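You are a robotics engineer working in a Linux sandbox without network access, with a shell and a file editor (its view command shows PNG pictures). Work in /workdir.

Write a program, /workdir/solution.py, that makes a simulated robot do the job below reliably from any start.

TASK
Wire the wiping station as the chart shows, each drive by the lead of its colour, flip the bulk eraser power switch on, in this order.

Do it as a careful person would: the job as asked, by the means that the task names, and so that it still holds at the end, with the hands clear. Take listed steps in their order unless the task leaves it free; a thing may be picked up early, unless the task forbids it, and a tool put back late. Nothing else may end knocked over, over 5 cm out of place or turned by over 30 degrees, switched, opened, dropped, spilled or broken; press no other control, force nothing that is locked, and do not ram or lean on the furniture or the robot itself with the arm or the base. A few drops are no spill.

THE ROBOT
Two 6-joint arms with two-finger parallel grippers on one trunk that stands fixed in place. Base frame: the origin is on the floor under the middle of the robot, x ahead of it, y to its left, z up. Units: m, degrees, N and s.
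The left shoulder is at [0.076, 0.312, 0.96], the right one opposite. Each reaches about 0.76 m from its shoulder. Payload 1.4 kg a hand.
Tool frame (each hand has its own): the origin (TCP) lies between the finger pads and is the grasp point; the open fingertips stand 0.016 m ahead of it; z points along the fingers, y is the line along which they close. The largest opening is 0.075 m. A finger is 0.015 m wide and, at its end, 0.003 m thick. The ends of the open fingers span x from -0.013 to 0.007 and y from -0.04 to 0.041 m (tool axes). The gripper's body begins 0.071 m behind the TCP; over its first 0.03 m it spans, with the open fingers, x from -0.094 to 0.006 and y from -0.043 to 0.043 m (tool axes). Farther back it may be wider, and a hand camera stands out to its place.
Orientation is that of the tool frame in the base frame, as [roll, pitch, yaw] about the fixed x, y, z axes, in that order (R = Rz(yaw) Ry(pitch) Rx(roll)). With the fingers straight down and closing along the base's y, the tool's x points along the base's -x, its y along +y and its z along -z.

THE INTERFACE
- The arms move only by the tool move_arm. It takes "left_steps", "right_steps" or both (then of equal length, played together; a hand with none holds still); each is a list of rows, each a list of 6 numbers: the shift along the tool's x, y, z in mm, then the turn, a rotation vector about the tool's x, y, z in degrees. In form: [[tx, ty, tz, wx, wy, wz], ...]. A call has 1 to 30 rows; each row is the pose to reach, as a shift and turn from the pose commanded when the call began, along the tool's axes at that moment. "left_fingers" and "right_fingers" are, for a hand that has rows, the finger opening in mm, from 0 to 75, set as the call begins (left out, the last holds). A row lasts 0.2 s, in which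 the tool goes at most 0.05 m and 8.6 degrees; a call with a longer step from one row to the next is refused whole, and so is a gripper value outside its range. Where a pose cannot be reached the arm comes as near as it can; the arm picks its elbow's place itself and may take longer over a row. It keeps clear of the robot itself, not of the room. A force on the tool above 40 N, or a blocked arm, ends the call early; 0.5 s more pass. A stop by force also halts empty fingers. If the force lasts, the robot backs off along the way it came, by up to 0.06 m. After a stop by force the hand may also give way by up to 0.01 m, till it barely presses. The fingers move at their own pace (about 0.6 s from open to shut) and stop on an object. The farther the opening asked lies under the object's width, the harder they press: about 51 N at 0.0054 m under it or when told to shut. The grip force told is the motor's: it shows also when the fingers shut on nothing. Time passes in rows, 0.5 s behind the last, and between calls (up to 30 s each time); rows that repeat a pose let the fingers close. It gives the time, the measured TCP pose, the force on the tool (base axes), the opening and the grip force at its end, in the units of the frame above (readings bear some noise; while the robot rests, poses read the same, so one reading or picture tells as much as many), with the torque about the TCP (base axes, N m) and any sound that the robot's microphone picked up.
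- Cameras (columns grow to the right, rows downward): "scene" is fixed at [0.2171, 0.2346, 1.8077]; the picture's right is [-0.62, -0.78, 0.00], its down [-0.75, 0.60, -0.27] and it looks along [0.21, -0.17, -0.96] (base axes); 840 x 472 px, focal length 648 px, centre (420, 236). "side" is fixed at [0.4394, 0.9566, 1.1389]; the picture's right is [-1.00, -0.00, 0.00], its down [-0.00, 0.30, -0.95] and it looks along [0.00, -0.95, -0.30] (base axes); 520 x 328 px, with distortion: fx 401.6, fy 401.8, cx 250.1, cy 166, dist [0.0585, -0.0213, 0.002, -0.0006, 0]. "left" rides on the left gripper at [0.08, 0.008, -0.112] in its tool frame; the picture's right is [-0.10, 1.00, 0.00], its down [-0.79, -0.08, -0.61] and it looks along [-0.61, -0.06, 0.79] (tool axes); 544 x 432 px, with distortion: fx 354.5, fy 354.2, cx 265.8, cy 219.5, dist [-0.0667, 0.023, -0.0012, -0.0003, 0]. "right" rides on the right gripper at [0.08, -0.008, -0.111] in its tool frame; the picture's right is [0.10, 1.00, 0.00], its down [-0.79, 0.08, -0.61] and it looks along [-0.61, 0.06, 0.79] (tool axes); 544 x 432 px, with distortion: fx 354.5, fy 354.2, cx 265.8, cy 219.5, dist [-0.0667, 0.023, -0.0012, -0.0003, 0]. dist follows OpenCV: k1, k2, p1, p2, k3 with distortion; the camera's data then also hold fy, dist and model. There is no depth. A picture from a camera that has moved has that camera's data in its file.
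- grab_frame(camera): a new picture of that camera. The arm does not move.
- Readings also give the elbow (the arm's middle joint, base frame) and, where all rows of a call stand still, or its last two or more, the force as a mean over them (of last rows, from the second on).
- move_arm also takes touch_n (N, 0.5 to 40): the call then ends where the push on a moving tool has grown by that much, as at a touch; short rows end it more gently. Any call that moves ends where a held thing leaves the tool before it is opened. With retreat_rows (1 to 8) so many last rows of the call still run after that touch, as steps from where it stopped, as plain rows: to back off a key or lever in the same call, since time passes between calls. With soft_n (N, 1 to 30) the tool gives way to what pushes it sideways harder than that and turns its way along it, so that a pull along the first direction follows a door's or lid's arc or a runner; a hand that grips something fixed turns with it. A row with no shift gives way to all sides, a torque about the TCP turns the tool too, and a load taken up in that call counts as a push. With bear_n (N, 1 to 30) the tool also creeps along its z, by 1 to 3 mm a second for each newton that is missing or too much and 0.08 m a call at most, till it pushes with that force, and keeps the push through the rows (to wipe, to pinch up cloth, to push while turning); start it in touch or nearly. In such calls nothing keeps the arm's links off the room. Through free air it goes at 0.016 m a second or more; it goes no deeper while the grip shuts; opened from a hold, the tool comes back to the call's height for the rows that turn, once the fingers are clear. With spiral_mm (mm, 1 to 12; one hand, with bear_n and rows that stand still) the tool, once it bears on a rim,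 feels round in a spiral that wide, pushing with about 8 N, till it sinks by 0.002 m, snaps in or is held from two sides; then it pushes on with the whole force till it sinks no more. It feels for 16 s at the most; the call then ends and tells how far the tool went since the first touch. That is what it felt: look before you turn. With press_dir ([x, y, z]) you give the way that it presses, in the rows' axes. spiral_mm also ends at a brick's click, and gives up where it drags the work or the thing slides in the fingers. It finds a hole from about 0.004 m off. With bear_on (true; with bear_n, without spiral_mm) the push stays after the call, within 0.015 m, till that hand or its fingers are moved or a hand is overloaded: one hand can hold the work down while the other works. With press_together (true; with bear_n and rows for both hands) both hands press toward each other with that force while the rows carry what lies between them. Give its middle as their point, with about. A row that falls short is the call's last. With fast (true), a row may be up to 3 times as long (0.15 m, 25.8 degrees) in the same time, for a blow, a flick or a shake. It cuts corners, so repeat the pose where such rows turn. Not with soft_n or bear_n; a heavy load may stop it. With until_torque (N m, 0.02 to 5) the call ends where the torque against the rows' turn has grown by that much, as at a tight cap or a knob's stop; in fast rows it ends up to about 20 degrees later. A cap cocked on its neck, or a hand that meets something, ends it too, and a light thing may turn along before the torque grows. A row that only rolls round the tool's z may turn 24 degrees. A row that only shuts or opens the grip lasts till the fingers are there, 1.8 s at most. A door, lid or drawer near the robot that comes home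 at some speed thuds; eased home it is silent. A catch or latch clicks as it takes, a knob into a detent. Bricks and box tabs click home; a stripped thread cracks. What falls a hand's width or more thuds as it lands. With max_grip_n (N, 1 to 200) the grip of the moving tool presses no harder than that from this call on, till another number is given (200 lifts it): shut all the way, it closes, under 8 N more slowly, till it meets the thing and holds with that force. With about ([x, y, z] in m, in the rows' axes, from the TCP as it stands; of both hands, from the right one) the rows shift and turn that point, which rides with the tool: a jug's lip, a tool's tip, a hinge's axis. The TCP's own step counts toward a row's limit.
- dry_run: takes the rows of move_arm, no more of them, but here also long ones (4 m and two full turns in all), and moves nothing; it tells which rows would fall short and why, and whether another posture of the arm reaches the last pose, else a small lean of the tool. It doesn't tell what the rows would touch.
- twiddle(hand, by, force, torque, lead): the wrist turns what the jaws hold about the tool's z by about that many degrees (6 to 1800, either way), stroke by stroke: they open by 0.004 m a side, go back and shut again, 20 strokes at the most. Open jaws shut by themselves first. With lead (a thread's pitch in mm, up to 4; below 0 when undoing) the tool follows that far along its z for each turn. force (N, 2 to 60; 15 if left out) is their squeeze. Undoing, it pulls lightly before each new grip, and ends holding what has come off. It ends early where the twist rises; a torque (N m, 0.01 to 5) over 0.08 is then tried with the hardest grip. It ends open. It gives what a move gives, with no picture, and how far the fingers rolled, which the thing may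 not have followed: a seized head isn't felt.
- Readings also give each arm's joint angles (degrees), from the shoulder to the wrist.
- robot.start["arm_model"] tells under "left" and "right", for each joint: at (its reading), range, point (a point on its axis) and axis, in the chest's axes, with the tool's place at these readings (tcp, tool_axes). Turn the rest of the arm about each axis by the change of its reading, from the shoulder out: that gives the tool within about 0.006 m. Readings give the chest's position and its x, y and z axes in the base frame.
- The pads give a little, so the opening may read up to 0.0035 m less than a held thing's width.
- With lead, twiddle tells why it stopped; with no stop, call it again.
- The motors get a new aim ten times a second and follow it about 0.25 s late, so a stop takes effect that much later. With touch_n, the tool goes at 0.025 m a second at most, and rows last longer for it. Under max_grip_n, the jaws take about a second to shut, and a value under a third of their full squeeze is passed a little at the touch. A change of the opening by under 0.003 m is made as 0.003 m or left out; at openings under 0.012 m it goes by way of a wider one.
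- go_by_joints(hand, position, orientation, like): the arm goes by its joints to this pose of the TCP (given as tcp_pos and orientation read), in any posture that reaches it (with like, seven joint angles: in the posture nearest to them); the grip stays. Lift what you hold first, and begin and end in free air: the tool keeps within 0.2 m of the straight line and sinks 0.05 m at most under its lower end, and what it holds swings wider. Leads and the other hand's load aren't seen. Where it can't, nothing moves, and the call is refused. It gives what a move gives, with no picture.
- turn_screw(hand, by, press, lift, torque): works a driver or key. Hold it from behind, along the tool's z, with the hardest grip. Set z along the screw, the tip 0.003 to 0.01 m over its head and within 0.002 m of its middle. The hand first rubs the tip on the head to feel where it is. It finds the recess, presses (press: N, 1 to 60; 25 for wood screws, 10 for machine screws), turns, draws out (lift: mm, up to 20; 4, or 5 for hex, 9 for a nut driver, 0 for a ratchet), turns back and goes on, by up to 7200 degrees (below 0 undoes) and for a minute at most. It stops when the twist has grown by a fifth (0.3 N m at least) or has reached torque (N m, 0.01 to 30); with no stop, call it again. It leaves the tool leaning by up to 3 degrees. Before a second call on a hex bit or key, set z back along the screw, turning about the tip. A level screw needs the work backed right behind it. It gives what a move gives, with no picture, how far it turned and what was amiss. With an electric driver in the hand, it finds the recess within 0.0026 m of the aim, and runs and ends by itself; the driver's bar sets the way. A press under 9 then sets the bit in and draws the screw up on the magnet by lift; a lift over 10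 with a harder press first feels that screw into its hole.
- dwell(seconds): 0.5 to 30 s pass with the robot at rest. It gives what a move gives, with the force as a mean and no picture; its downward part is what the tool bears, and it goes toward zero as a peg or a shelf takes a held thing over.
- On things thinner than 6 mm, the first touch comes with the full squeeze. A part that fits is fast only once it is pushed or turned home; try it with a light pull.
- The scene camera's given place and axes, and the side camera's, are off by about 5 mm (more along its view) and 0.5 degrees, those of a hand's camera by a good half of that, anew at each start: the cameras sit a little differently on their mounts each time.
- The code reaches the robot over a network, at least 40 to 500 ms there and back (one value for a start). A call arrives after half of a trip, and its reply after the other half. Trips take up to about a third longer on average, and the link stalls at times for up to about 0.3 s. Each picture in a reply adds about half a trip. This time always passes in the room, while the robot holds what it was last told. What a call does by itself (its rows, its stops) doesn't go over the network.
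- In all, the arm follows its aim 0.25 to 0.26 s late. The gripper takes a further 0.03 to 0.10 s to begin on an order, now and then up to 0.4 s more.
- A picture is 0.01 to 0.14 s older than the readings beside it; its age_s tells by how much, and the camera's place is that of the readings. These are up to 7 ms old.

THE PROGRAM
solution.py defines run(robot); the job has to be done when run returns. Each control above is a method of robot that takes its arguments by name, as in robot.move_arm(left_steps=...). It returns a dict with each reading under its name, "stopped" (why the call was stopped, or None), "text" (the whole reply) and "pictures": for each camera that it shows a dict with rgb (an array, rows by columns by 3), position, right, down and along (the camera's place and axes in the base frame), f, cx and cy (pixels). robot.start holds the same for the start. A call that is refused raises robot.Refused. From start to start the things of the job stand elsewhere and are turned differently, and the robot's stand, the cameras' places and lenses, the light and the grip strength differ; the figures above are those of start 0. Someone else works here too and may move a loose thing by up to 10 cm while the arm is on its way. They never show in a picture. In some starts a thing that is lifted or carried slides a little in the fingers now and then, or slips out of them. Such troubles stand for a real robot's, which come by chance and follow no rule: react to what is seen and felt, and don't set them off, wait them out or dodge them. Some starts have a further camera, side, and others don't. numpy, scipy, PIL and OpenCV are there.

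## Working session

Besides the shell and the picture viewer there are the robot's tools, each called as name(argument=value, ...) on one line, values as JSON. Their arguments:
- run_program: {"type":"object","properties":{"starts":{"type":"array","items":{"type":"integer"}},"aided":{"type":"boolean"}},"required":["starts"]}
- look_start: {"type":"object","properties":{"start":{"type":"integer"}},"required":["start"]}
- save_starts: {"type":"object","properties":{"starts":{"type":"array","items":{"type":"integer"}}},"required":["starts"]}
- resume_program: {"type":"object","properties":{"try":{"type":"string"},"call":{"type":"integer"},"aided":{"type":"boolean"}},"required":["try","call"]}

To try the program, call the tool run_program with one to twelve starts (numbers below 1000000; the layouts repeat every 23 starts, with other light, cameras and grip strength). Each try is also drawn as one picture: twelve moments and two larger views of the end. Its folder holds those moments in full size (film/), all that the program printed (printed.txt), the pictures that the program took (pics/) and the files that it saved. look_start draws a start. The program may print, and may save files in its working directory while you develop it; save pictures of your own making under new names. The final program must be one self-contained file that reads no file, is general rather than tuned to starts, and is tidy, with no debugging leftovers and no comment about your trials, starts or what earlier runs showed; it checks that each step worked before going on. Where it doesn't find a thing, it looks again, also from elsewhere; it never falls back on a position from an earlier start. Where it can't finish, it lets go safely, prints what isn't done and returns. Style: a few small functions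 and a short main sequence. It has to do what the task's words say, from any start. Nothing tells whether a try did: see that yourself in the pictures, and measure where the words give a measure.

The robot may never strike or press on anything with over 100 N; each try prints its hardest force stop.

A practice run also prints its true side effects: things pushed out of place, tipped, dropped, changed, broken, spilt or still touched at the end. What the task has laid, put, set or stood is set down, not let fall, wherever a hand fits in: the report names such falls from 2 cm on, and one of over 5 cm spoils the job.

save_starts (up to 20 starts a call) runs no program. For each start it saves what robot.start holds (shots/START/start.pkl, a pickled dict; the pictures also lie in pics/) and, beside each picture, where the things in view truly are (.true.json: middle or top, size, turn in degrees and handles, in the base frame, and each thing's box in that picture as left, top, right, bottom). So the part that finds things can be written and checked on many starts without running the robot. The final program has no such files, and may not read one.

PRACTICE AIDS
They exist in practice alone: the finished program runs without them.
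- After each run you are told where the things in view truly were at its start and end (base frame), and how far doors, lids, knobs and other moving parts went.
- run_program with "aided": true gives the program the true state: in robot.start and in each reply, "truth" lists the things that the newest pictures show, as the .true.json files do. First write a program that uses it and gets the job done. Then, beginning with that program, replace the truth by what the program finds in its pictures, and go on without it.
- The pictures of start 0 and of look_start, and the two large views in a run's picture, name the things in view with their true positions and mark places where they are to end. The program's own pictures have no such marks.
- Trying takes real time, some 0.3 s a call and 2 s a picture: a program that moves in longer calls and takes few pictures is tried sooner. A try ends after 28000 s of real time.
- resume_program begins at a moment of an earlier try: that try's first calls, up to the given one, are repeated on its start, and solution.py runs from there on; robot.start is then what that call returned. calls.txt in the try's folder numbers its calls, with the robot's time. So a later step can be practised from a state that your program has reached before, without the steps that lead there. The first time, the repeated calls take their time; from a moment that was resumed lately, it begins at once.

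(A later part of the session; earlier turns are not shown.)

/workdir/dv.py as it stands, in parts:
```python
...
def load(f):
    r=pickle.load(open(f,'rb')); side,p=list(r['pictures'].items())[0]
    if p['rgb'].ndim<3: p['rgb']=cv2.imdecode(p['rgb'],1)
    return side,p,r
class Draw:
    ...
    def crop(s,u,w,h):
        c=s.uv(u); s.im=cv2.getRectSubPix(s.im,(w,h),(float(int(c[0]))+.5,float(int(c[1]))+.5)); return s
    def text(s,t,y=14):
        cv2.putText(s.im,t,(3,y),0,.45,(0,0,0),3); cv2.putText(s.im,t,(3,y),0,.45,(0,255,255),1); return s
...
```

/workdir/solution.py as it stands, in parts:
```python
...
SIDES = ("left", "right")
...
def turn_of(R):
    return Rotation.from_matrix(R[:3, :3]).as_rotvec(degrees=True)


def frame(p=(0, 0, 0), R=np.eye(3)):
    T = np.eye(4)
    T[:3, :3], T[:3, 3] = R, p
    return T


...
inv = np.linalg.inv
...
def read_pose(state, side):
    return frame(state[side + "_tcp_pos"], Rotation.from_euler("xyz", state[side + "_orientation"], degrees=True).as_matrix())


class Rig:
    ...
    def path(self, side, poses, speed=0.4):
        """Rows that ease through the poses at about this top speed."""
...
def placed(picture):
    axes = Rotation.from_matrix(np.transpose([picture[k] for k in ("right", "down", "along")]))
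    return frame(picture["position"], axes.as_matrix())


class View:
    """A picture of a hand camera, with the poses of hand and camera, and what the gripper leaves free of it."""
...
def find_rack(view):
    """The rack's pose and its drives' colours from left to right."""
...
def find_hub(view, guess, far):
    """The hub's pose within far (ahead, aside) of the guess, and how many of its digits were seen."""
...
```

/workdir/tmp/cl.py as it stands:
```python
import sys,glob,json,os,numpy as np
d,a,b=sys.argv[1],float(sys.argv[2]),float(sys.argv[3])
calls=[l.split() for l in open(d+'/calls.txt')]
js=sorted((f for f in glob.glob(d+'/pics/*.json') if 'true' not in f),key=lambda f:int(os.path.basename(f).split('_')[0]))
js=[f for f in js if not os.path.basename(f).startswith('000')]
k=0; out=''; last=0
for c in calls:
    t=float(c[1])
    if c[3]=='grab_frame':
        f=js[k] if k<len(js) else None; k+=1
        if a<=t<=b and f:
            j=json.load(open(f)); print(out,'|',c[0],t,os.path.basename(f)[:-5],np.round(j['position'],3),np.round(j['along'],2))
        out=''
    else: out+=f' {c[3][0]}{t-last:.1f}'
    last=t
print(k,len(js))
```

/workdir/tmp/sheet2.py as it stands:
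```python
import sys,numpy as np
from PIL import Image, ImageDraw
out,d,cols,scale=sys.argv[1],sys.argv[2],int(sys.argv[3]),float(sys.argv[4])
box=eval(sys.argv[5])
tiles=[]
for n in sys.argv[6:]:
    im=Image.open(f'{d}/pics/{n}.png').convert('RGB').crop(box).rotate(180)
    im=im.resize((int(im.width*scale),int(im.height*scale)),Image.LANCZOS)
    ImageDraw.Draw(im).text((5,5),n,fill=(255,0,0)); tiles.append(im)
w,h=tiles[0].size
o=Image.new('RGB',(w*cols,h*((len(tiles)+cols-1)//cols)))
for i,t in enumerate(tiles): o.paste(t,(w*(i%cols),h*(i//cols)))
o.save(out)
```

View /workdir/tmp/w208.png

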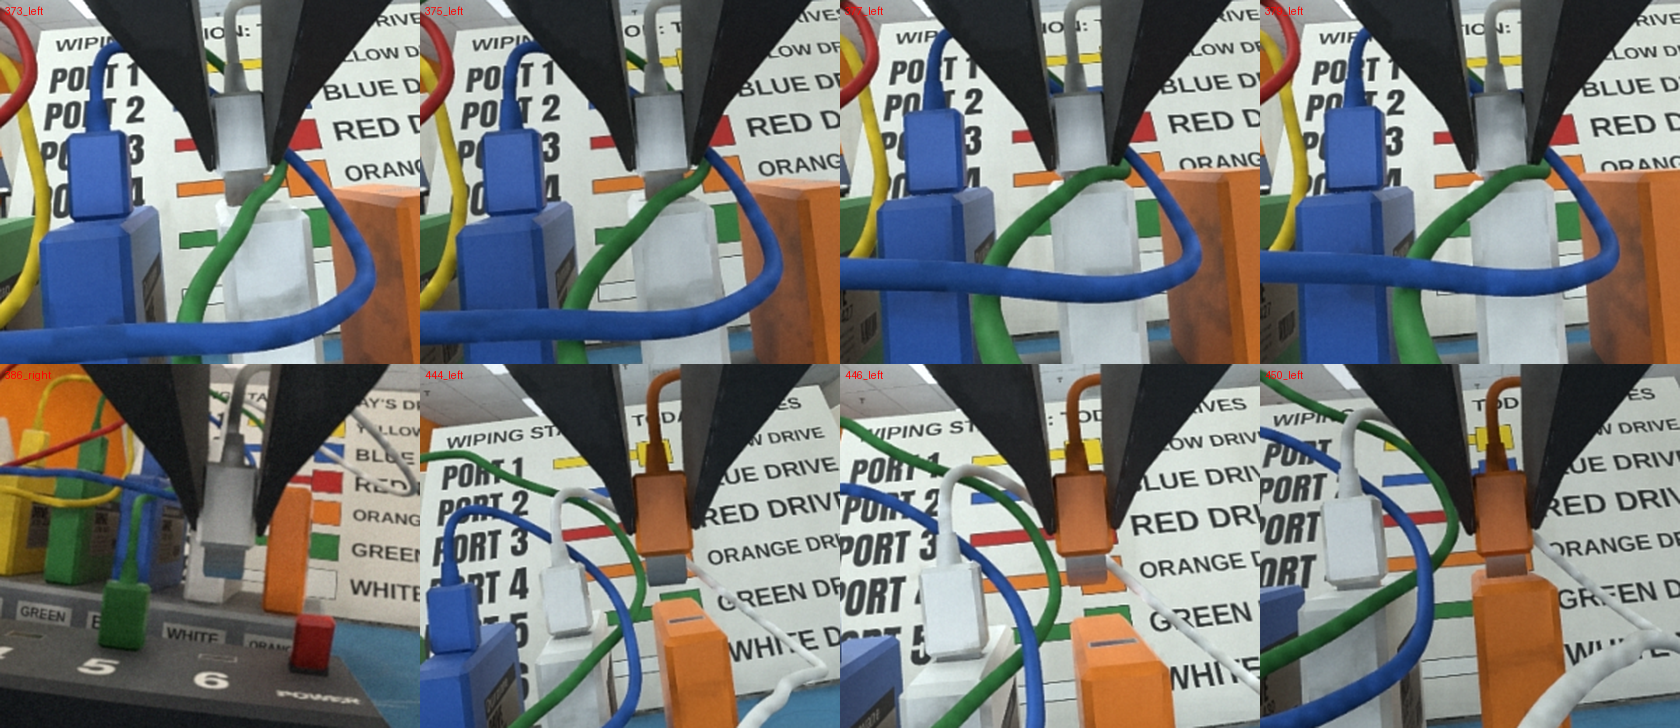

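```bash
cd /workdir; python3 tmp/cl.py runs/037_start206 640 1160 | cut -c1-200; ls -l --time-style=full-iso runs/03[3-7]*/solution.py | awk '{print $6,substr($7,1,8),$9}' | awk -F'[/_]' '{k=$2} k!=p{print} {p=k}'
```

```text
 m4.2 | 320 642.5 367_left [0.41  0.047 0.854] [ 0.99 -0.03  0.15]
 m3.0 m0.9 m2.8 m2.3 m1.2 | 326 652.9 373_right [0.274 0.14  0.83 ] [0.99 0.04 0.11]
 m1.3 | 328 654.4 375_right [0.316 0.131 0.807] [0.99 0.04 0.11]
 m4.5 | 330 659.0 377_right [0.319 0.137 0.789] [0.99 0.07 0.1 ]
 m4.5 | 332 663.7 379_right [0.318 0.134 0.789] [0.99 0.07 0.1 ]
 m4.0 | 334 667.8 381_right [0.313 0.136 0.784] [0.99 0.05 0.11]
 m3.2 m1.4 m3.8 m2.9 | 339 679.3 387_right [ 0.494 -0.38   1.054] [-0.01  0.53 -0.85]
 m1.7 | 341 681.1 389_right [ 0.494 -0.38   1.054] [-0.01  0.53 -0.85]
 m5.2 | 343 686.4 391_right [ 0.381 -0.169  0.926] [ 0.07 -0.6  -0.8 ]
 m1.6 m2.2 m1.2 m1.8 m1.4 m1.3 m3.6 d1.7 m2.9 m1.2 d3.7 | 355 709.1 404_left [0.43  0.26  0.994] [-0.16 -0.98 -0.12]
 m6.2 | 357 715.4 406_left [0.222 0.18  0.993] [ 0.71 -0.7  -0.1 ]
 m7.8 m1.1 | 360 724.4 409_left [0.298 0.136 0.873] [ 0.62 -0.77  0.18]
 m3.1 m1.2 m1.9 d3.7 | 365 734.4 414_right [ 0.454 -0.202  0.998] [-0.25  0.96 -0.12]
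 m5.9 | 367 740.4 416_right [ 0.241 -0.147  0.995] [ 0.63  0.77 -0.13]
 m7.9 m1.2 | 370 749.7 420_right [ 0.304 -0.081  0.875] [0.66 0.73 0.16]
 m1.3 m3.1 m1.1 | 374 755.5 424_right [ 0.299 -0.085  0.878] [0.66 0.73 0.16]
 m3.1 m1.1 | 377 759.8 427_left [0.358 0.01  0.894] [ 0.99 -0.04  0.11]
 m1.3 | 379 761.3 429_left [0.413 0.008 0.882] [ 0.99 -0.03  0.13]
 m4.3 | 381 765.8 431_left [0.416 0.004 0.862] [ 0.99 -0.05  0.13]
 m4.4 | 383 770.4 433_left [0.414 0.002 0.862] [ 0.99 -0.05  0.13]
 m4.1 | 385 774.6 435_left [0.41  0.002 0.857] [ 0.99 -0.03  0.14]
 m3.1 m1.3 m3.1 m2.3 m1.2 | 391 785.8 441_right [ 0.272 -0.014  0.825] [0.99 0.05 0.11]
 m1.3 | 393 787.2 443_right [ 0.315 -0.021  0.804] [0.99 0.05 0.11]
 m4.5 | 395 791.8 446_right [ 0.31  -0.018  0.79 ] [0.99 0.07 0.1 ]
 m4.5 | 397 796.4 448_right [ 0.311 -0.016  0.789] [0.99 0.06 0.11]
 m4.3 | 399 800.9 450_right [ 0.3   -0.017  0.786] [0.99 0.06 0.11]
 m3.1 | 401 804.1 452_right [ 0.287 -0.019  0.78 ] [0.99 0.08 0.08]
 m2.1 m0.9 | 404 807.2 455_right [ 0.27  -0.013  0.822] [0.99 0.07 0.12]
 m1.3 | 406 808.7 457_right [ 0.305 -0.021  0.805] [0.99 0.05 0.11]
 m4.3 | 408 813.1 459_right [ 0.31  -0.018  0.777] [0.99 0.07 0.09]
 m3.1 | 410 816.4 461_right [ 0.31  -0.016  0.773] [0.99 0.05 0.12]
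 m3.1 | 412 819.6 463_right [ 0.31  -0.015  0.775] [0.99 0.06 0.11]
 m2.1 m1.0 | 415 822.9 466_right [ 0.266 -0.016  0.814] [0.99 0.07 0.11]
 m1.2 | 417 824.3 468_right [ 0.304 -0.02   0.802] [0.99 0.05 0.11]
 m4.3 | 419 828.7 470_right [ 0.304 -0.018  0.777] [0.99 0.06 0.09]
 m3.1 | 421 831.9 472_right [ 0.305 -0.015  0.774] [0.99 0.04 0.11]
 m2.1 m1.8 m2.3 m1.1 | 426 839.3 478_left [0.36  0.004 0.874] [ 0.99 -0.03  0.12]
 m1.1 | 428 840.5 480_left [0.382 0.007 0.862] [ 0.99 -0.03  0.12]
 m3.5 m1.0 m1.4 m3.0 m1.7 m2.2 m1.1 | 436 854.5 488_left [0.365 0.005 0.878] [ 0.99 -0.03  0.12]
 m1.0 | 438 855.7 490_left [0.378 0.005 0.864] [ 0.99 -0.03  0.12]
 m3.4 m1.1 m1.9 m1.5 g0.9 m2.4 m2.3 m2.1 m2.0 m1.2 m1.8 d3.6 | 451 880.1 504_right [ 0.448 -0.204  0.996] [-0.24  0.96 -0.12]
 m6.3 | 453 886.6 506_right [ 0.234 -0.144  0.995] [ 0.64  0.75 -0.15]
 m5.7 | 455 892.4 508_right [ 0.233 -0.143  0.997] [ 0.66  0.74 -0.14]
 m5.7 | 457 898.2 510_right [ 0.448 -0.204  1.004] [-0.23  0.97 -0.12]
 m5.7 | 459 904.1 512_right [ 0.422 -0.203  1.009] [-0.25  0.96 -0.12]
 m5.9 | 461 910.2 514_right [ 0.205 -0.142  1.016] [ 0.64  0.75 -0.15]
 m4.6 | 463 915.0 516_right [ 0.226 -0.119  0.981] [ 0.65  0.74 -0.17]
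 m5.5 | 465 920.6 518_right [ 0.45  -0.175  0.984] [-0.23  0.97 -0.12]
 m6.2 | 467 926.9 521_right [ 0.48  -0.206  1.029] [-0.23  0.97 -0.12]
 m6.3 | 469 933.4 523_right [ 0.265 -0.144  1.024] [ 0.64  0.75 -0.15]
 m7.2 | 471 940.7 525_right [ 0.23  -0.172  0.975] [ 0.65  0.74 -0.16]
 m6.8 | 473 947.7 527_right [ 0.445 -0.236  0.976] [-0.23  0.96 -0.12]
 m5.6 | 475 953.5 529_right [ 0.451 -0.205  0.997] [-0.25  0.96 -0.11]
 m6.5 | 477 960.1 531_right [ 0.233 -0.143  0.995] [ 0.64  0.75 -0.15]
 m5.5 m1.8 m5.5 m1.0 m1.9 m2.7 | 484 978.8 539_right [0.254 0.034 1.039] [ 0.85  0.06 -0.52]
 m1.8 | 486 980.7 541_right [0.254 0.034 1.039] [ 0.85  0.06 -0.52]
 m1.9 | 488 982.8 543_right [0.235 0.074 1.051] [ 0.85  0.06 -0.52]
 m1.7 | 490 984.7 545_right [0.235 0.074 1.052] [ 0.85  0.06 -0.52]
 m2.2 | 492 987.0 547_right [ 0.268 -0.005  1.021] [ 0.85  0.02 -0.53]
 m1.4 | 494 988.5 549_right [ 0.268 -0.005  1.021] [ 0.85  0.02 -0.53]
 m2.0 | 496 990.7 551_right [0.246 0.033 1.079] [ 0.85  0.05 -0.52]
 m1.9 | 498 992.8 553_right [0.246 0.033 1.08 ] [ 0.85  0.05 -0.52]
 m2.9 m2.9 | 501 998.7 556_right [ 0.483 -0.383  1.05 ] [-0.03  0.52 -0.85]
 m1.7 | 503 1000.6 558_right [ 0.483 -0.384  1.05 ] [-0.02  0.52 -0.85]
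 m3.2 m2.8 | 506 1006.8 561_left [0.493 0.453 1.05 ] [ 0.   -0.52 -0.85]
 m1.9 | 508 1008.9 563_left [0.493 0.454 1.051] [ 0.   -0.52 -0.85]
 m2.0 | 510 1011.1 565_left [0.497 0.393 0.912] [ 0.22 -0.72 -0.66]
 m3.2 m2.3 m0.9 m3.1 m2.2 m1.2 m1.0 m1.5 m1.2 m3.3 d1.7 m2.8 m1.3 d3.6 | 525 1040.6 581_right [ 0.447 -0.205  0.992] [-0.24  0.96 -0.12]
 m5.4 | 527 1046.2 583_right [ 0.236 -0.144  0.995] [ 0.64  0.75 -0.15]
 m4.8 | 529 1051.2 585_right [ 0.234 -0.143  0.997] [ 0.65  0.74 -0.15]
 m6.1 | 531 1057.4 587_right [ 0.45  -0.203  1.005] [-0.23  0.97 -0.12]
 m4.8 | 533 1062.3 589_right [ 0.422 -0.204  1.01 ] [-0.25  0.96 -0.12]
 m6.0 | 535 1068.5 591_right [ 0.204 -0.143  1.017] [ 0.65  0.75 -0.15]
 m5.3 | 537 1073.9 593_right [ 0.225 -0.119  0.981] [ 0.65  0.74 -0.18]
 m5.7 | 539 1079.7 595_right [ 0.448 -0.174  0.985] [-0.23  0.97 -0.12]
 m4.9 | 541 1084.8 598_right [ 0.481 -0.206  1.028] [-0.23  0.97 -0.12]
 m8.2 | 543 1093.1 600_right [ 0.266 -0.146  1.023] [ 0.64  0.75 -0.15]
 m6.6 | 545 1099.8 602_right [ 0.231 -0.173  0.974] [ 0.66  0.74 -0.16]
 m6.0 | 547 1106.0 604_right [ 0.447 -0.234  0.974] [-0.23  0.97 -0.13]
 m7.5 | 549 1113.7 606_right [ 0.451 -0.203  0.996] [-0.25  0.96 -0.11]
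 m7.4 | 551 1121.3 608_right [ 0.235 -0.144  0.995] [ 0.64  0.75 -0.15]
 m5.1 m1.8 m5.1 m1.2 m1.9 m2.3 | 558 1138.8 615_left [0.249 0.043 1.037] [ 0.86 -0.09 -0.5 ]
 m1.3 | 560 1140.3 617_left [0.25  0.042 1.037] [ 0.86 -0.08 -0.5 ]
 m2.1 | 562 1142.5 620_left [0.235 0.077 1.042] [ 0.87 -0.06 -0.49]
 m1.4 | 564 1144.0 622_left [0.235 0.077 1.042] [ 0.87 -0.06 -0.49]
 m2.3 | 566 1146.5 624_left [ 0.26  -0.     1.025] [ 0.86 -0.09 -0.49]
 m1.3 | 568 1148.0 626_left [ 2.610e-01 -1.000e-03  1.027e+00] [ 0.87 -0.09 -0.49]
 m2.2 | 570 1150.3 628_left [0.246 0.033 1.074] [ 0.87 -0.07 -0.48]
 m1.8 | 572 1152.2 630_left [0.246 0.033 1.074] [ 0.87 -0.07 -0.48]
 m2.7 m2.9 | 575 1157.9 633_left [0.493 0.452 1.053] [ 0.   -0.52 -0.85]
 m1.8 | 577 1159.8 635_left [0.492 0.453 1.053] [ 0.   -0.52 -0.85]
407 407
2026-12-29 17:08:46 runs/036_start100/solution.py
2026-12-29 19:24:40 runs/037_start200/solution.py
```

```bash
cd /workdir; python3 tmp/sheet2.py tmp/f206.png runs/037_start206 4 0.95 "(50,0,494,330)" 441_right 446_right 450_right 452_right 459_right 461_right 463_right 470_right 472_right 478_left 480_left 488_left 490_left 504_right 506_right 539_right
```

```text
(no output)
```

View /workdir/tmp/f206.png

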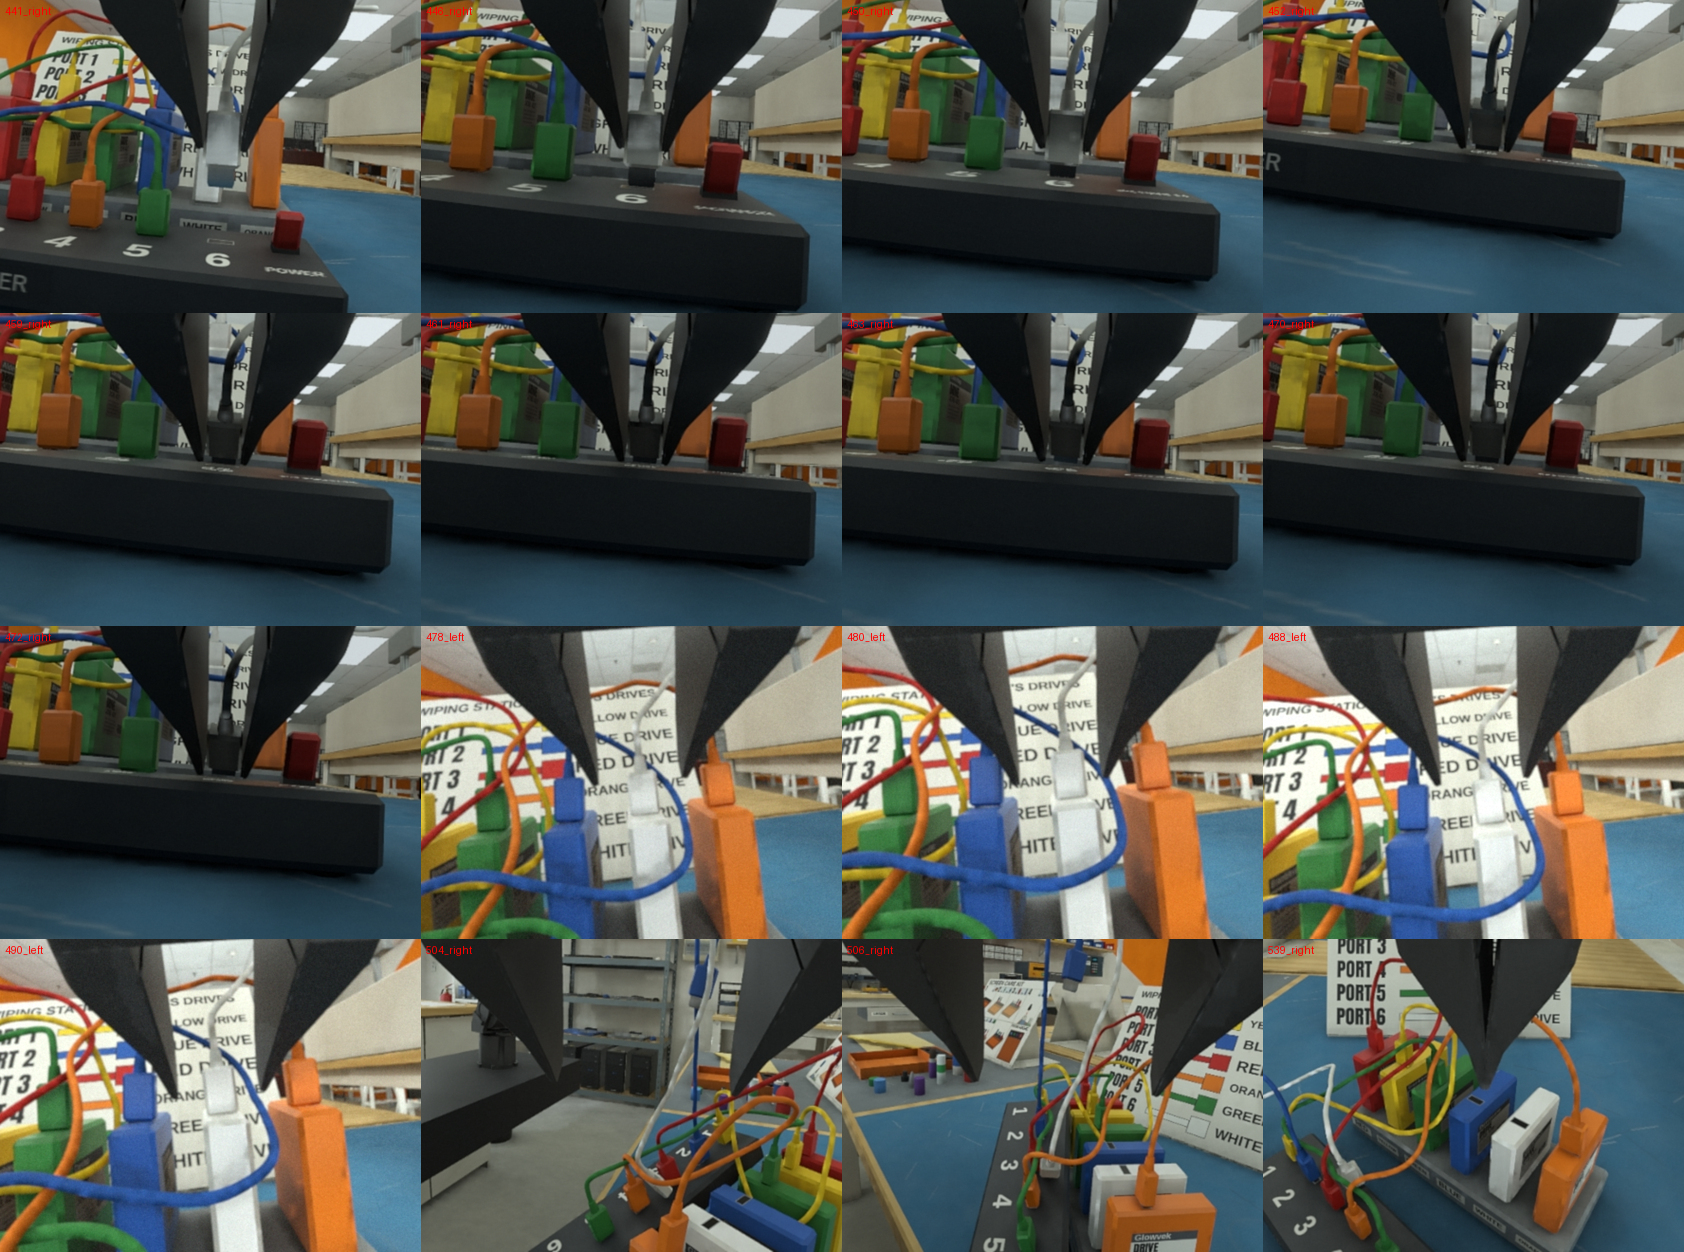

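```bash
cd /workdir; python3 - <<'EOF'
from PIL import Image, ImageDraw
import numpy as np
names='443_right 446_right 448_right 450_right 452_right 455_right 457_right 459_right'.split()
o=Image.new('RGB',(1680,1000))
for i,n in enumerate(names):
    a=np.asarray(Image.open(f'runs/037_start206/pics/{n}.png').convert('RGB').crop((195,105,321,255)).rotate(180)).astype(float)
    im=Image.fromarray((255*(a/255)**0.55).astype('uint8')).resize((420,500),Image.LANCZOS)
    ImageDraw.Draw(im).text((5,5),n,fill=(255,0,0)); o.paste(im,(420*(i%4),500*(i//4)))
o.save('tmp/z206.png')
EOF
cat station.py | head -150
```

```text
from vis import *
from scipy.optimize import least_squares

COLOURS = list(HUES) + ["white"]
ROW = (2.5 - np.arange(6))[:, None] * [0, 1, 0]
DRIVES, PORTS = 0.044 * ROW, 0.038 * ROW
DRIVE = block([-26, -11, -70], [51.6, 11, 0], 2.6)
DIGITS = PORTS + np.transpose([[-29, -28.4, -28.2, -28.3, -27.9, -28.3], [0.4, 0.5, 0.1, -0.2, 0.5, 0.7], [0] * 6]) / 1000
SWITCH = np.array([-0.004, -0.1288, 0])


def rack_parts(order):
    return [(DRIVE + place, colour) for place, colour in zip(DRIVES, order)]


def scan(view, image, points, middle, far, step):
    """What the image shows at the points of a thing, for each place around middle where it may stand."""
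    grid = np.stack(np.meshgrid(*[np.arange(-r, r + 1e-6, step) for r in far]), -1).reshape(-1, 3)
    turns = [rot(0, 0, yaw) for yaw in range(-18, 19, 3)]
    shown = np.concatenate([sample(image, view.pixels(at(middle, grid[:, None] + points.reshape(-1, 3) @ R.T))) for R in turns])
    pose = lambda k: middle @ frame(grid[k % len(grid)], turns[k // len(grid)])
    return shown.reshape((-1,) + points.shape[:-1] + image.shape[2:]), pose


def find_rack(view):
    """The rack's pose and its drives' colours from left to right."""
    maps = np.dstack([cv2.blur(likeness(view.rgb, colour), (5, 5)) * view.free for colour in COLOURS])
    spots = np.array([[-26, 0, -60], [-26, 0, -30], [-23, -6, 0], [-23, 6, 0], [45, -6, 0], [45, 6, 0]]) / 1000
    shown, pose = scan(view, maps, DRIVES[:, None] + spots, frame([0.58, 0.04, TABLE + 0.105]), (0.08, 0.12, 0.021), 0.007)
    shown = shown.mean(2)
    best = (shown.max(1) @ [1, 1, 1, 1, 1, 0.3]).argmax()
    order = [COLOURS[k] for k in linear_sum_assignment(-shown[best])[1]]
    pose, quality = fit([view], rack_parts(order), pose(best), [0.015] * 3 + [3] * 3, (20, 10, 5, 3))
    return pose, order, quality


def sheet(low, high, step=0.001):
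    """A grid of points in the plane z = 0."""
    return np.moveaxis(np.mgrid[low[0]:high[0]:step, low[1]:high[1]:step, :1][..., 0], 0, -1)


def white_print(view):
    light = view.rgb.min(2)
    return ramp(light / (cv2.morphologyEx(light, cv2.MORPH_OPEN, np.ones((25, 25))) + 20), 1.25, 1.9) * view.free


def fit_digits(view, pose, spread):
    """The pose near the given one at which the hub's digits fit the picture, and how many of them do."""
    light, change, spread = view.rgb.min(2), np.zeros(6), np.array(spread, float)
    patch = sheet((-0.012, -0.012), (0.0121, 0.0121), 0.0005).reshape(-1, 3)
    for tolerance in (10, 5, 2, 1, 1):
        now = moved(pose, change * spread)
        pixels = view.pixels(at(now, DIGITS[:, None] + patch))
        shown = sample(light, pixels)
        ground, white = np.percentile(shown, (40, 95), axis=1)[..., None]
        ink = ramp((shown - ground) / (white - ground + 1), 0.3, 0.7)
        place = lambda T, points=DIGITS: view.pixels(at(T, points)).ravel()
        misses = place(now, DIGITS + ink @ patch / (ink.sum(1)[:, None] + 1e-6)) - place(now)
        inked = (0.13 < ink.mean(1)) & (ink.mean(1) < 0.25 + 0.05 * (white[:, 0] > 250))
        seen = inked & (white > 1.3 * ground)[:, 0] & (sample(view.free, pixels).mean(1) > 0.95)
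        weights = seen / (1 + (norm(misses.reshape(6, 2), axis=1) / tolerance) ** 2)
        slopes = np.array([place(moved(pose, (change + 0.01 * e) * spread)) - place(now) for e in np.eye(6)]) / 0.01
        weighted = slopes * np.repeat(weights, 2)
        change += np.linalg.solve(weighted @ slopes.T + 0.25 * np.eye(6), weighted @ misses - 0.25 * change)
    return moved(pose, change * spread), (weights > 0.3).sum()


def find_hub(view, guess, far):
    """The hub's pose within far (ahead, aside) of the guess, and how many of its digits were seen."""
    maps = np.dstack([cv2.GaussianBlur(a, (0, 0), 4) for a in (white_print(view), likeness(view.rgb, "red"))])
    spots = np.r_[DIGITS, DIGITS + [0, 0.019, 0], [SWITCH + [0, 0, 0.009]]]
    shown, pose = scan(view, maps, spots, guess, (*far, 0), 0.004)
    best = (shown[:, :6, 0].sum(1) - shown[:, 6:12, 0].sum(1) + shown[:, 12, 1]).argmax()
    return fit_digits(view, pose(best), [0.01, 0.01, 0.0001, 0.05, 0.05, 3])


def switch_lean(view, hub):
    """How far behind its pivot the red lever's middle shows."""
    around = sheet((-0.03, -0.015), (0.03, 0.015)) + SWITCH + [0, 0, 0.009]
    red = sample(likeness(view.rgb, "red"), view.pixels(at(hub, around)))
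    return (red * (around - SWITCH)[..., 0]).sum() / (red.sum() + 1e-6)


def calibrate(sights):
    """Both arms' joint offsets, the rack's pose and the worst misfit, from joint readings with hand poses in the rack's axes."""
    unpack = lambda x: (dict(zip(SIDES, x[:12].reshape(2, 6))), frame(x[12:15] / 100 + [0.58, 0.04, TABLE + 0.104], rot(0, 0, x[15])))

    def misfits(x):
        offsets, rack = unpack(x)
        errors = [inv(forward(side, q + offsets[side])) @ rack @ hand for side, q, hand in sights]
        doubts = np.tile([1.5, 0.5, 0.8, 1.8, 1.5, 2.7], 2)
        return np.r_[np.ravel([np.r_[E[:3, 3] / 0.002, turn_of(E) / 0.4] for E in errors]), x[:12] / doubts, x[14] / 0.5]

    best = least_squares(misfits, np.zeros(16))
    return *unpack(best.x), abs(best.fun).max()
```

View /workdir/tmp/z206.png

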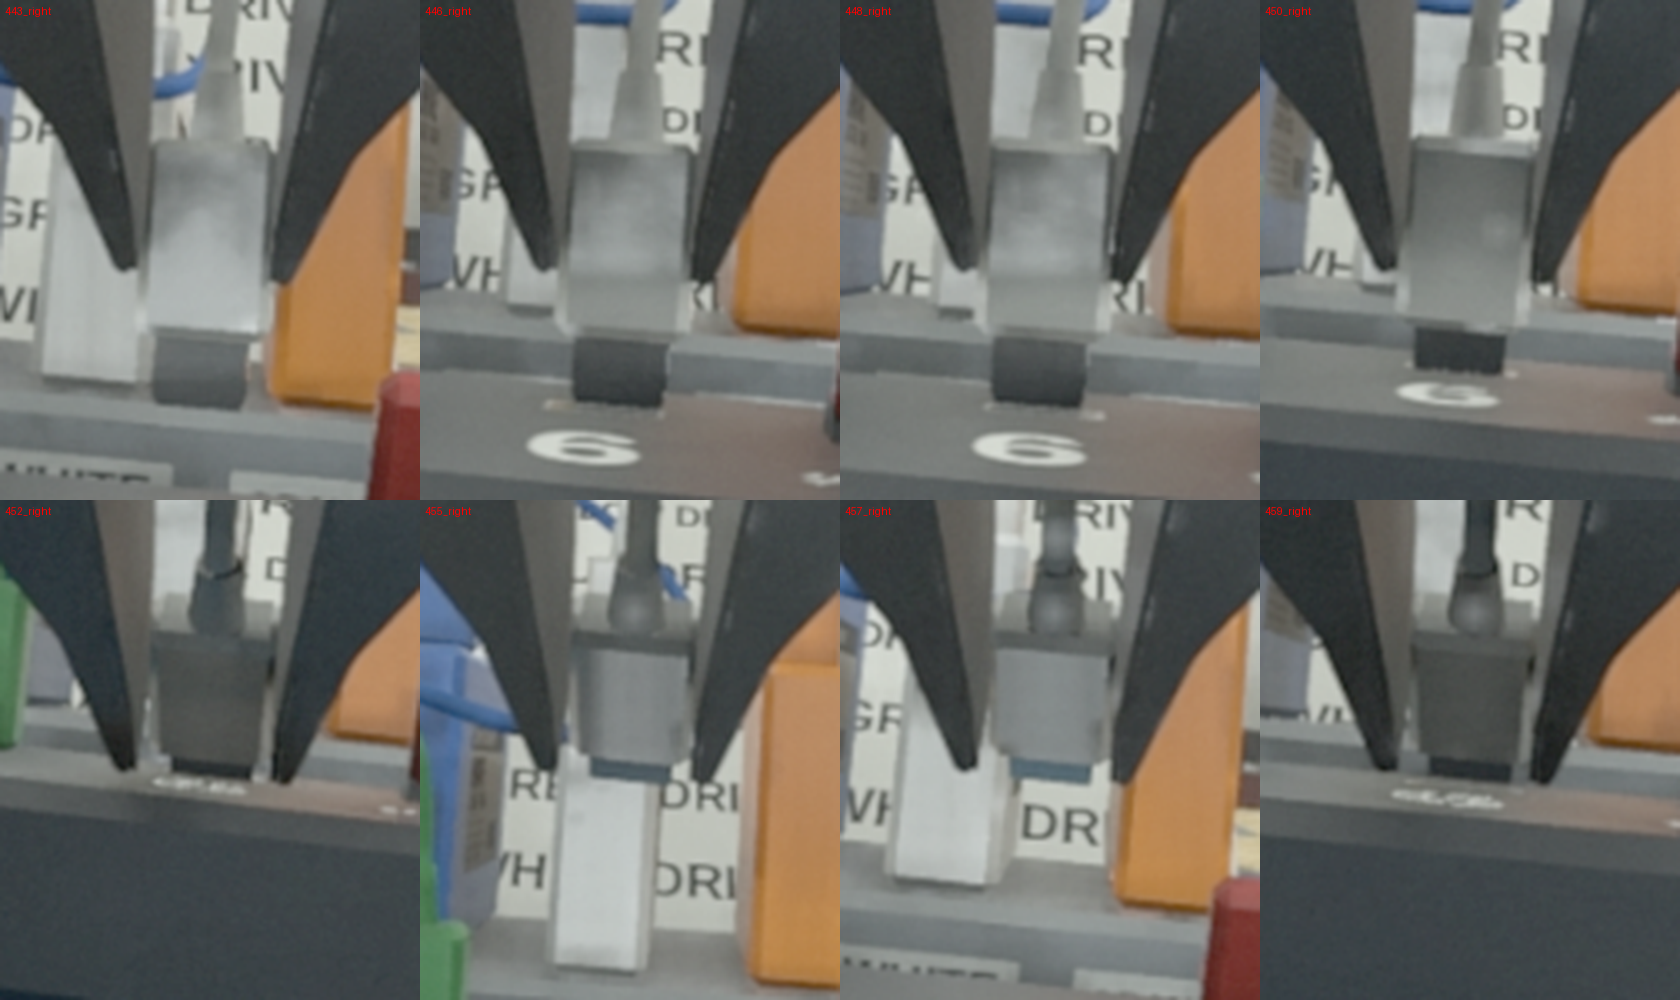

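```bash
cd /workdir; sed -n 1,75p vis.py; cat tmp/fake.py | head -70; ls shots | tr '\n' ' ' | cut -c1-400; cat runs/037_start206/pics/539_right.json; cat assemble.py
```

```text
from core import *
from itertools import product
from scipy.optimize import linear_sum_assignment
from scipy.ndimage import gaussian_filter1d


def block(low, high, bevel=0):
    """Corners of a bevelled box, from sizes in mm."""
    middle, half = np.add(low, high) / 2, np.subtract(high, low) / 2
    return np.array([middle + signs * (half - bevel * (1 - axis))
                     for signs in product((-1, 1), repeat=3) for axis in np.eye(3)]) / 1000


FINGER = np.array([[[6, 0, 15.5], [6, 2.8, 15.5], [-7, 0, 15.5]], [[6, 0, -10.5], [6, 7.2, -10.5], [-25, 0, -10.5]],
                   [[6, 0, -60.5], [6, 27.8, -60.5], [-60, 0, -60.5]]]) / 1000


def fingers(width):
    return [((FINGER[k:k + 2].reshape(-1, 3) + [0, width / 2, 0]) * [1, s, 1], "black") for s in (1, -1) for k in (0, 1)]


def placed(picture):
    axes = Rotation.from_matrix(np.transpose([picture[k] for k in ("right", "down", "along")]))
    return frame(picture["position"], axes.as_matrix())


class View:
    """A picture of a hand camera, with the poses of hand and camera, and what the gripper leaves free of it."""

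    def __init__(self, picture, hand, mount, width=None):
        self.hand, self.eye = hand, hand @ mount
        self.rgb = np.float32(picture["rgb"])
        self.lens = picture
        self.free = np.ones(self.rgb.shape[:2], np.float32)
        half = max(43, 28 + 500 * (width or 0))
        palm = block([-94, -half, -80], [6, half, -66])
        for corners in [palm] + ([] if width is None else [part for part, _ in fingers(width)]):
            cv2.fillConvexPoly(self.free, cv2.convexHull(np.int32(self.pixels(at(self.hand, corners)))), 0)
        self.free = cv2.erode(self.free, np.ones((5, 5)))

    def pixels(self, points):
        p = at(inv(self.eye), points)
        x, y = (p[..., k] / np.maximum(p[..., 2], 0.005) for k in (0, 1))
        k1, k2, p1, p2, k3 = self.lens["dist"]
        r = np.minimum(x * x + y * y, 2)
        bulge = 1 + r * (k1 + r * (k2 + r * k3)) + 2 * (p1 * y + p2 * x)
        return np.stack([self.lens["f"] * (x * bulge + p2 * r) + self.lens["cx"],
                         self.lens["fy"] * (y * bulge + p1 * r) + self.lens["cy"]], -1)


def sample(image, pixels):
    flat = np.float32(pixels).reshape(len(pixels), -1, 2)
    return cv2.remap(image, flat, None, cv2.INTER_LINEAR).reshape(pixels.shape[:-1] + image.shape[2:])


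HUES = {"red": (357, 11), "orange": (24, 11), "yellow": (50, 12), "green": (130, 35), "blue": (223, 12)}


def ramp(x, low, high):
    return np.clip((x - low) / (high - low), 0, 1)


def likeness(rgb, colour):
    """How much each pixel looks like paint of this colour, from 0 to 1. Glare shifts orange toward yellow."""
    hue, saturation, value = cv2.split(cv2.cvtColor(rgb, cv2.COLOR_RGB2HSV))
    if colour in HUES:
        middle, width = HUES[colour]
        glaring = (rgb[..., 0] > 248) & (hue > 24) & (hue < 62)
        hue[glaring] = np.interp(hue[glaring], (24, 46, 52, 62), (24, 30, 48, 56))
        return ramp(abs((hue - middle + 180) % 360 - 180), 1.3 * width, 0.7 * width) * ramp(saturation * value / (value + 20), 0.2, 0.35)
    plain = ramp(saturation * value / (value + 20), 0.3, 0.15)
    return plain * {"white": ramp(value, 60, 130), "black": ramp(value, 150, 90), "metal": 1}[colour]


def outline(view, parts, pose):
"""kinematic dry run of solution.py with canned pictures and stubbed close-up vision: fake.py src slip_rate seed"""
import sys,os,pickle,glob,traceback; sys.path.insert(0,'/workdir'); os.environ['FAKE']='1'
import solution as M
from solution import *
SRC=sys.argv[1] if len(sys.argv)>1 else '4'; RATE=float(sys.argv[2]) if len(sys.argv)>2 else 0; dice=np.random.default_rng(int(sys.argv[3]) if len(sys.argv)>3 else 1)
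class Fake:
    class Refused(Exception): pass
    def __init__(s):
        s.start=pickle.load(open(f'/workdir/runs/019_start{SRC}/rec.pkl','rb'))[2]; s.t=0; s.w={k:.075 for k in SIDES}; s.heard=None; s.k=0; s.calls=s.pics=0
        s.T={k:frame(s.start[k+'_tcp_pos'],Rotation.from_euler('xyz',s.start[k+'_orientation'],degrees=True).as_matrix()) for k in SIDES}
        s.mount={k:inv(s.T[k])@M.placed(s.start['pictures'][k]) for k in SIDES}
    def read(s):
        r=dict(t=round(s.t,1),stopped=None,text='',heard=s.heard); s.heard=None; s.calls+=1
        for k in SIDES:
            T=s.T[k].copy(); T[2,3]+=max(.74-at(T,[0,0,.016])[2],0)
            r.update({k+'_tcp_pos':T[:3,3].round(4).tolist(),k+'_orientation':Rotation.from_matrix(T[:3,:3]).as_euler('xyz',degrees=True).tolist(),k+'_grip_width':s.w[k],k+'_ft_force':[0,0,0],k+'_grip_force':0})
        return r
    def go_by_joints(s,**k): s.t+=.7; return s.read()
    def dwell(s,seconds): s.t+=seconds; return s.read()
    def move_arm(s,fast=True,**kw):
        where=' < '.join(f.name+':'+str(f.lineno) for f in traceback.extract_stack()[::-1] if f.name not in('move_arm','call','play','move','grip','together','<module>'))[:70]
        for k in SIDES:
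            if k+'_steps' in kw:
                rows=np.array(kw[k+'_steps']); assert 1<=len(rows)<=30 and np.isfinite(rows).all(),where
                P=[s.T[k]]+[s.T[k]@frame(r[:3]/1000,rot(r[3:])) for r in rows]
                big=max(norm(turn_of(inv(a)@b)) for a,b in zip(P,P[1:]))
                assert all(norm(a[:3,3]-b[:3,3])<.15 for a,b in zip(P,P[1:])) and big<25.8,where
                if big>22: print('BIG TURN',k,round(big,1),where)
                m=min(slack(k,T) for T in P)
                if m<5: print('LOW SLACK',k,round(m,1),where)
                s.T[k]=P[-1]
                if 'seat' in where and dice.random()>8*RATE: s.heard='snap'
            if k+'_fingers' in kw: s.w[k]=kw[k+'_fingers']/1000*(kw[k+'_fingers']>2) or (.002 if s.T[k][2,3]<.77 and 'pinch' in where else .016 if where.startswith(('close_on','unplug','tilt_lever')) and dice.random()>8*RATE else 0)
            if s.w[k] in(.016,.002) and dice.random()<RATE: s.w[k]=0
        s.t+=.6+.2*len(rows); return s.read()
    def grab_frame(s,camera):
        s.pics+=1; s.t+=.3
        if camera=='scene': return dict(pictures={})
        f=[f.name for f in traceback.extract_stack()]; tag='survey' if 'survey' in f or 'switch_on' in f else 'over'
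        if tag=='survey' and s.T[camera][2,3]>1.03: tag='chart'
        d=SRC if tag!='over' else {'left':'4','right':'5'}[camera]
        g=sorted(glob.glob(f'/workdir/runs/019_start{d}/p*_{camera[0]}{tag}{"A" if s.w[camera]<.03 else "B"}.pkl')) or glob.glob(f'/workdir/runs/019_start4/p*_{camera[0]}{tag}B.pkl')
        p=dict(pickle.load(open(g[0],'rb'))['pictures'][camera])
        if not('look_past_fingers' in f):
            C=s.T[camera]@s.mount[camera]; p.update(position=C[:3,3],right=C[:3,0],down=C[:3,1],along=C[:3,2])
        return dict(pictures={camera:p})
def find_plug(view,colour,guess,far,tilt):
    if far>.03 and np.allclose(guess[:3,:3],np.eye(3)): return frame(guess[:3,3]+dice.normal(0,.01,3),rot(dice.normal(0,12,3)*[1,1,0])@rot(0,0,dice.uniform(0,180))),2*(dice.random()>10*RATE)
    return guess.copy(),2
find_plug.dbg=(1,1); M.find_plug=find_plug; M.cross_plug=lambda v,p,c:(p[-1].copy(),0.001); M.find_held=lambda v:M.HELD@frame(M.SNUG+dice.normal(0,.0015,3)*[1,0,1]); M.aim_pinch=lambda v,p,astray=0:p.pose
_fit=M.fit; LAST=[]
def fit(views,parts,pose,spread,reaches=(12,5,3)):
    if reaches[0]==60: LAST.append(pose); return pose,1
    return _fit(views,parts,pose,spread,reaches)
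M.fit=fit; M.calibrate=lambda s:({k:np.zeros(6) for k in SIDES},LAST[-1],1)
M.Station.refit=lambda *a:True; M.Station.dbg=0
M.Reaching.miss=lambda p:np.array([.004,0,-.0045 if getattr(p,'dragged',0) else 0]); _db=M.Plugging.draw_back
def db(p): _db(p); p.dragged=1
M.Plugging.draw_back=db
if os.path.exists('/workdir/tmp/fake_extra.py'): exec(open('/workdir/tmp/fake_extra.py').read())
os.makedirs('/tmp/fake_start'+SRC,exist_ok=True); os.chdir('/tmp/fake_start'+SRC)
f=Fake(); M.run(f); print('t',f.t,'calls',f.calls,'pics',f.pics)
os.system('rm -rf /tmp/fake_start'+SRC)
0 1 10 100 101 102 103 104 105 106 107 108 109 11 110 111 112 113 114 115 116 117 118 119 12 120 121 122 123 124 125 126 127 128 129 13 130 131 132 133 134 135 136 137 138 139 14 140 141 142 143 144 145 146 147 148 149 15 150 151 152 153 154 155 156 157 158 159 16 17 18 19 2 20 21 22 3 4 5 6 7 8 9 
{"position": [0.2544, 0.0341, 1.0387], "right": [-0.0671, 0.9978, 0.0021], "down": [0.5229, 0.0334, 0.8518], "along": [0.8498, 0.0583, -0.5239], "f": 354.5, "cx": 265.8, "cy": 219.5, "fy": 354.2, "dist": [-0.0667, 0.023, -0.0012, -0.0003, 0], "model": "radial", "age_s": 0.021}"""assemble.py dbg|clean [extra.py] -> solution.py"""
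import sys,re
HEAD='"""Wires the wiping station as its chart shows, then flips the eraser\'s power switch on."""\n'
mode=sys.argv[1]; head=[]; body=[]
for m in ('core','vis','station','leads','plug','chart','job'):
    L=[]
    for l in open(m+'.py').read().split('\n'):
        if re.match(r'from (core|vis|station|leads|plug|chart) import',l): continue
        if re.match(r'(from|import) ',l): head.append(l); continue
        if l.endswith('#D') and mode=='clean': continue
        L.append(l)
    body.append('\n'.join(L).strip('\n'))
std=sorted(l for l in set(head) if re.search('collections|contextlib|copy|itertools',l)); third=sorted(set(head)-set(std),key=lambda l:(l[0]=='f',l))
out=HEAD+'\n'.join(std)+'\n\n'+'\n'.join(third)+'\n\n'+'\n\n\n'.join(body)+'\n'
if mode!='clean': out+='\n'+open('devx.py').read()
for f in sys.argv[2:]: out+='\n'+open(f).read()
open('solution.py','w').write(out); print(len(out.split('\n')),'lines')
```

```bash
cd /workdir; cat > tmp/refind.py <<'EOF'
"""Station.find's test on recorded picture pairs."""
import sys,glob,os,json,pickle; sys.path.insert(0,'/workdir')
from solution import *
from PIL import Image
st=pickle.load(open('shots/0/start.pkl','rb'))
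told={s:inv(read_pose(st,s))@placed(st['pictures'][s]) for s in SIDES}
def view(f,width):
    side='left' if 'left' in f else 'right'
    p=json.load(open(f[:-4]+'.json')); p['rgb']=np.asarray(Image.open(f).convert('RGB'))
    return View(p,placed(p)@inv(told[side]),told[side],width)
def pair(a,b):
    shut,v=view(a,0),view(b,.075)
    both,fill=shut.free*v.free>0,shut.free>v.free
    gain=np.where(shut.rgb[fill]>250,1,v.rgb[both].mean(0)/shut.rgb[both].mean(0))
    v.rgb[fill],v.free[fill]=shut.rgb[fill]*gain,1
    return v
def test(a,b):
    v=pair(a,b); rack,order,q=find_rack(v); hub,n=find_hub(v,rack@frame([-0.105,0,-0.0755]),(0.04,0.07))
    ok=q>.7 and n>=5 and order==['red','yellow','green','blue','white','orange']
    print(a.split('/')[1],os.path.basename(a),f'q={q:.2f} digits={n}',''.join(c[0] for c in order),'FOUND' if ok else 'not found',rack[:3,3].round(3),turn_of(rack).round(0),(inv(rack)@hub)[:3,3].round(3),flush=True)
for d in sorted(glob.glob('runs/037_*')+glob.glob('runs/036_*')):
    if d.endswith('206'): continue
    fs=sorted(glob.glob(d+'/pics/*_right.png'),key=lambda f:int(os.path.basename(f).split('_')[0]))
    if len(fs)>2: test(*fs[-2:])
P='runs/037_start206/pics/%s.png'
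for a,b in (('539_right','541_right'),('543_right','545_right'),('547_right','549_right'),('551_right','553_right'),('615_left','617_left'),('620_left','622_left')): test(P%a,P%b)
EOF
time python3 tmp/refind.py
```

```text
036_start100 502_right.png q=0.77 digits=6 rygbwo FOUND [0.573 0.081 0.864] [ 1. -3. 10.] [-0.108  0.014 -0.075]
036_start103 517_right.png q=0.87 digits=0 rygbwo not found [0.562 0.04  0.851] [-1. -1.  6.] [-0.125  0.026 -0.076]
036_start116 516_right.png q=0.81 digits=6 rygbwo FOUND [0.57  0.073 0.845] [ 5.  0. -2.] [-0.119  0.001 -0.075]
036_start120 543_right.png q=0.69 digits=6 rygbwo not found [0.572 0.048 0.833] [-1.  1.  8.] [-0.105  0.024 -0.075]
036_start138 540_right.png q=0.77 digits=6 rygbwo FOUND [0.595 0.06  0.854] [-2. -2.  3.] [-0.11  -0.002 -0.075]
036_start148 499_right.png q=0.80 digits=6 rygbwo FOUND [0.572 0.069 0.841] [-3.  0.  5.] [-0.106  0.023 -0.076]
036_start149 481_right.png q=0.81 digits=1 rygbwo not found [0.562 0.047 0.857] [-1. -1.  6.] [-0.125  0.028 -0.076]
036_start152 592_right.png q=0.78 digits=6 rygbwo FOUND [0.566 0.05  0.832] [1. 2. 6.] [-0.115  0.008 -0.075]
036_start155 507_right.png q=0.76 digits=6 rygbwo FOUND [0.564 0.056 0.838] [-1.  1.  7.] [-0.118  0.014 -0.076]
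036_start48 556_right.png q=0.66 digits=6 rygbwo not found [0.591 0.049 0.85 ] [ 0. -1. -7.] [-0.106 -0.007 -0.076]
036_start60 548_right.png q=0.80 digits=6 rygbwo FOUND [0.57  0.055 0.832] [1. 3. 7.] [-0.117  0.008 -0.075]
036_start64 517_right.png q=0.81 digits=6 rygbwo FOUND [0.57  0.042 0.846] [ 2.  0. -9.] [-0.116  0.014 -0.075]
037_start200 528_right.png q=0.88 digits=6 rygbwo FOUND [0.568 0.058 0.85 ] [ 3.  1. -2.] [-0.11   0.012 -0.076]
037_start201 480_right.png q=0.87 digits=6 rygbwo FOUND [0.567 0.054 0.844] [-1.  0.  7.] [-0.115  0.015 -0.076]
037_start202 522_right.png q=0.82 digits=6 rygbwo FOUND [0.568 0.039 0.848] [ 2.  0. -9.] [-0.122  0.012 -0.075]
037_start203 489_right.png q=0.72 digits=6 rygbwo FOUND [0.574 0.088 0.859] [ 2. -1.  8.] [-0.119  0.027 -0.076]
037_start204 464_right.png q=0.85 digits=5 rygbwo FOUND [0.563 0.082 0.862] [ 2. -0.  4.] [-0.123  0.019 -0.076]
037_start205 473_right.png q=0.83 digits=6 rygbwo FOUND [0.577 0.03  0.841] [ 3.  0. -4.] [-0.113  0.032 -0.075]
037_start207 525_right.png q=0.83 digits=6 rygbwo FOUND [0.589 0.057 0.851] [-3. -2.  3.] [-0.111 -0.001 -0.075]
037_start208 478_right.png q=0.78 digits=6 rygbwo FOUND [0.571 0.074 0.85 ] [ 5.  1. -2.] [-0.121  0.    -0.076]
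037_start209 543_right.png q=0.70 digits=6 rygbwo FOUND [0.595 0.051 0.855] [-0. -0. -6.] [-0.11  -0.007 -0.076]
037_start210 549_right.png q=0.74 digits=6 rygbwo FOUND [0.563 0.069 0.847] [ 1.  2. -5.] [-0.103 -0.007 -0.076]
037_start211 472_right.png q=0.74 digits=6 rygbwo FOUND [0.583 0.054 0.846] [ 0. -0.  8.] [-0.112  0.02  -0.075]
037_start206 539_right.png q=0.90 digits=3 rygbwo not found [0.485 0.071 0.848] [  1.   1. -33.] [-0.111  0.061 -0.076]
037_start206 543_right.png q=0.90 digits=3 rygbwo not found [0.485 0.071 0.847] [  1.   1. -33.] [-0.113  0.023 -0.075]
037_start206 547_right.png q=0.95 digits=0 rygbwo not found [0.483 0.072 0.849] [  1.   1. -33.] [-0.085 -0.019 -0.075]
037_start206 551_right.png q=0.94 digits=2 rygbwo not found [0.484 0.072 0.848] [  1.   1. -33.] [-0.111  0.062 -0.076]
037_start206 615_left.png q=0.81 digits=1 rygbwo not found [0.484 0.06  0.843] [ -3.  -1. -31.] [-0.107  0.049 -0.075]
037_start206 620_left.png q=0.42 digits=0 rygbwo not found [0.512 0.057 0.83 ] [  3.  -1. -24.] [-0.141  0.05  -0.076]
real	0m21.341s
user	0m20.317s
sys	0m2.321s
```

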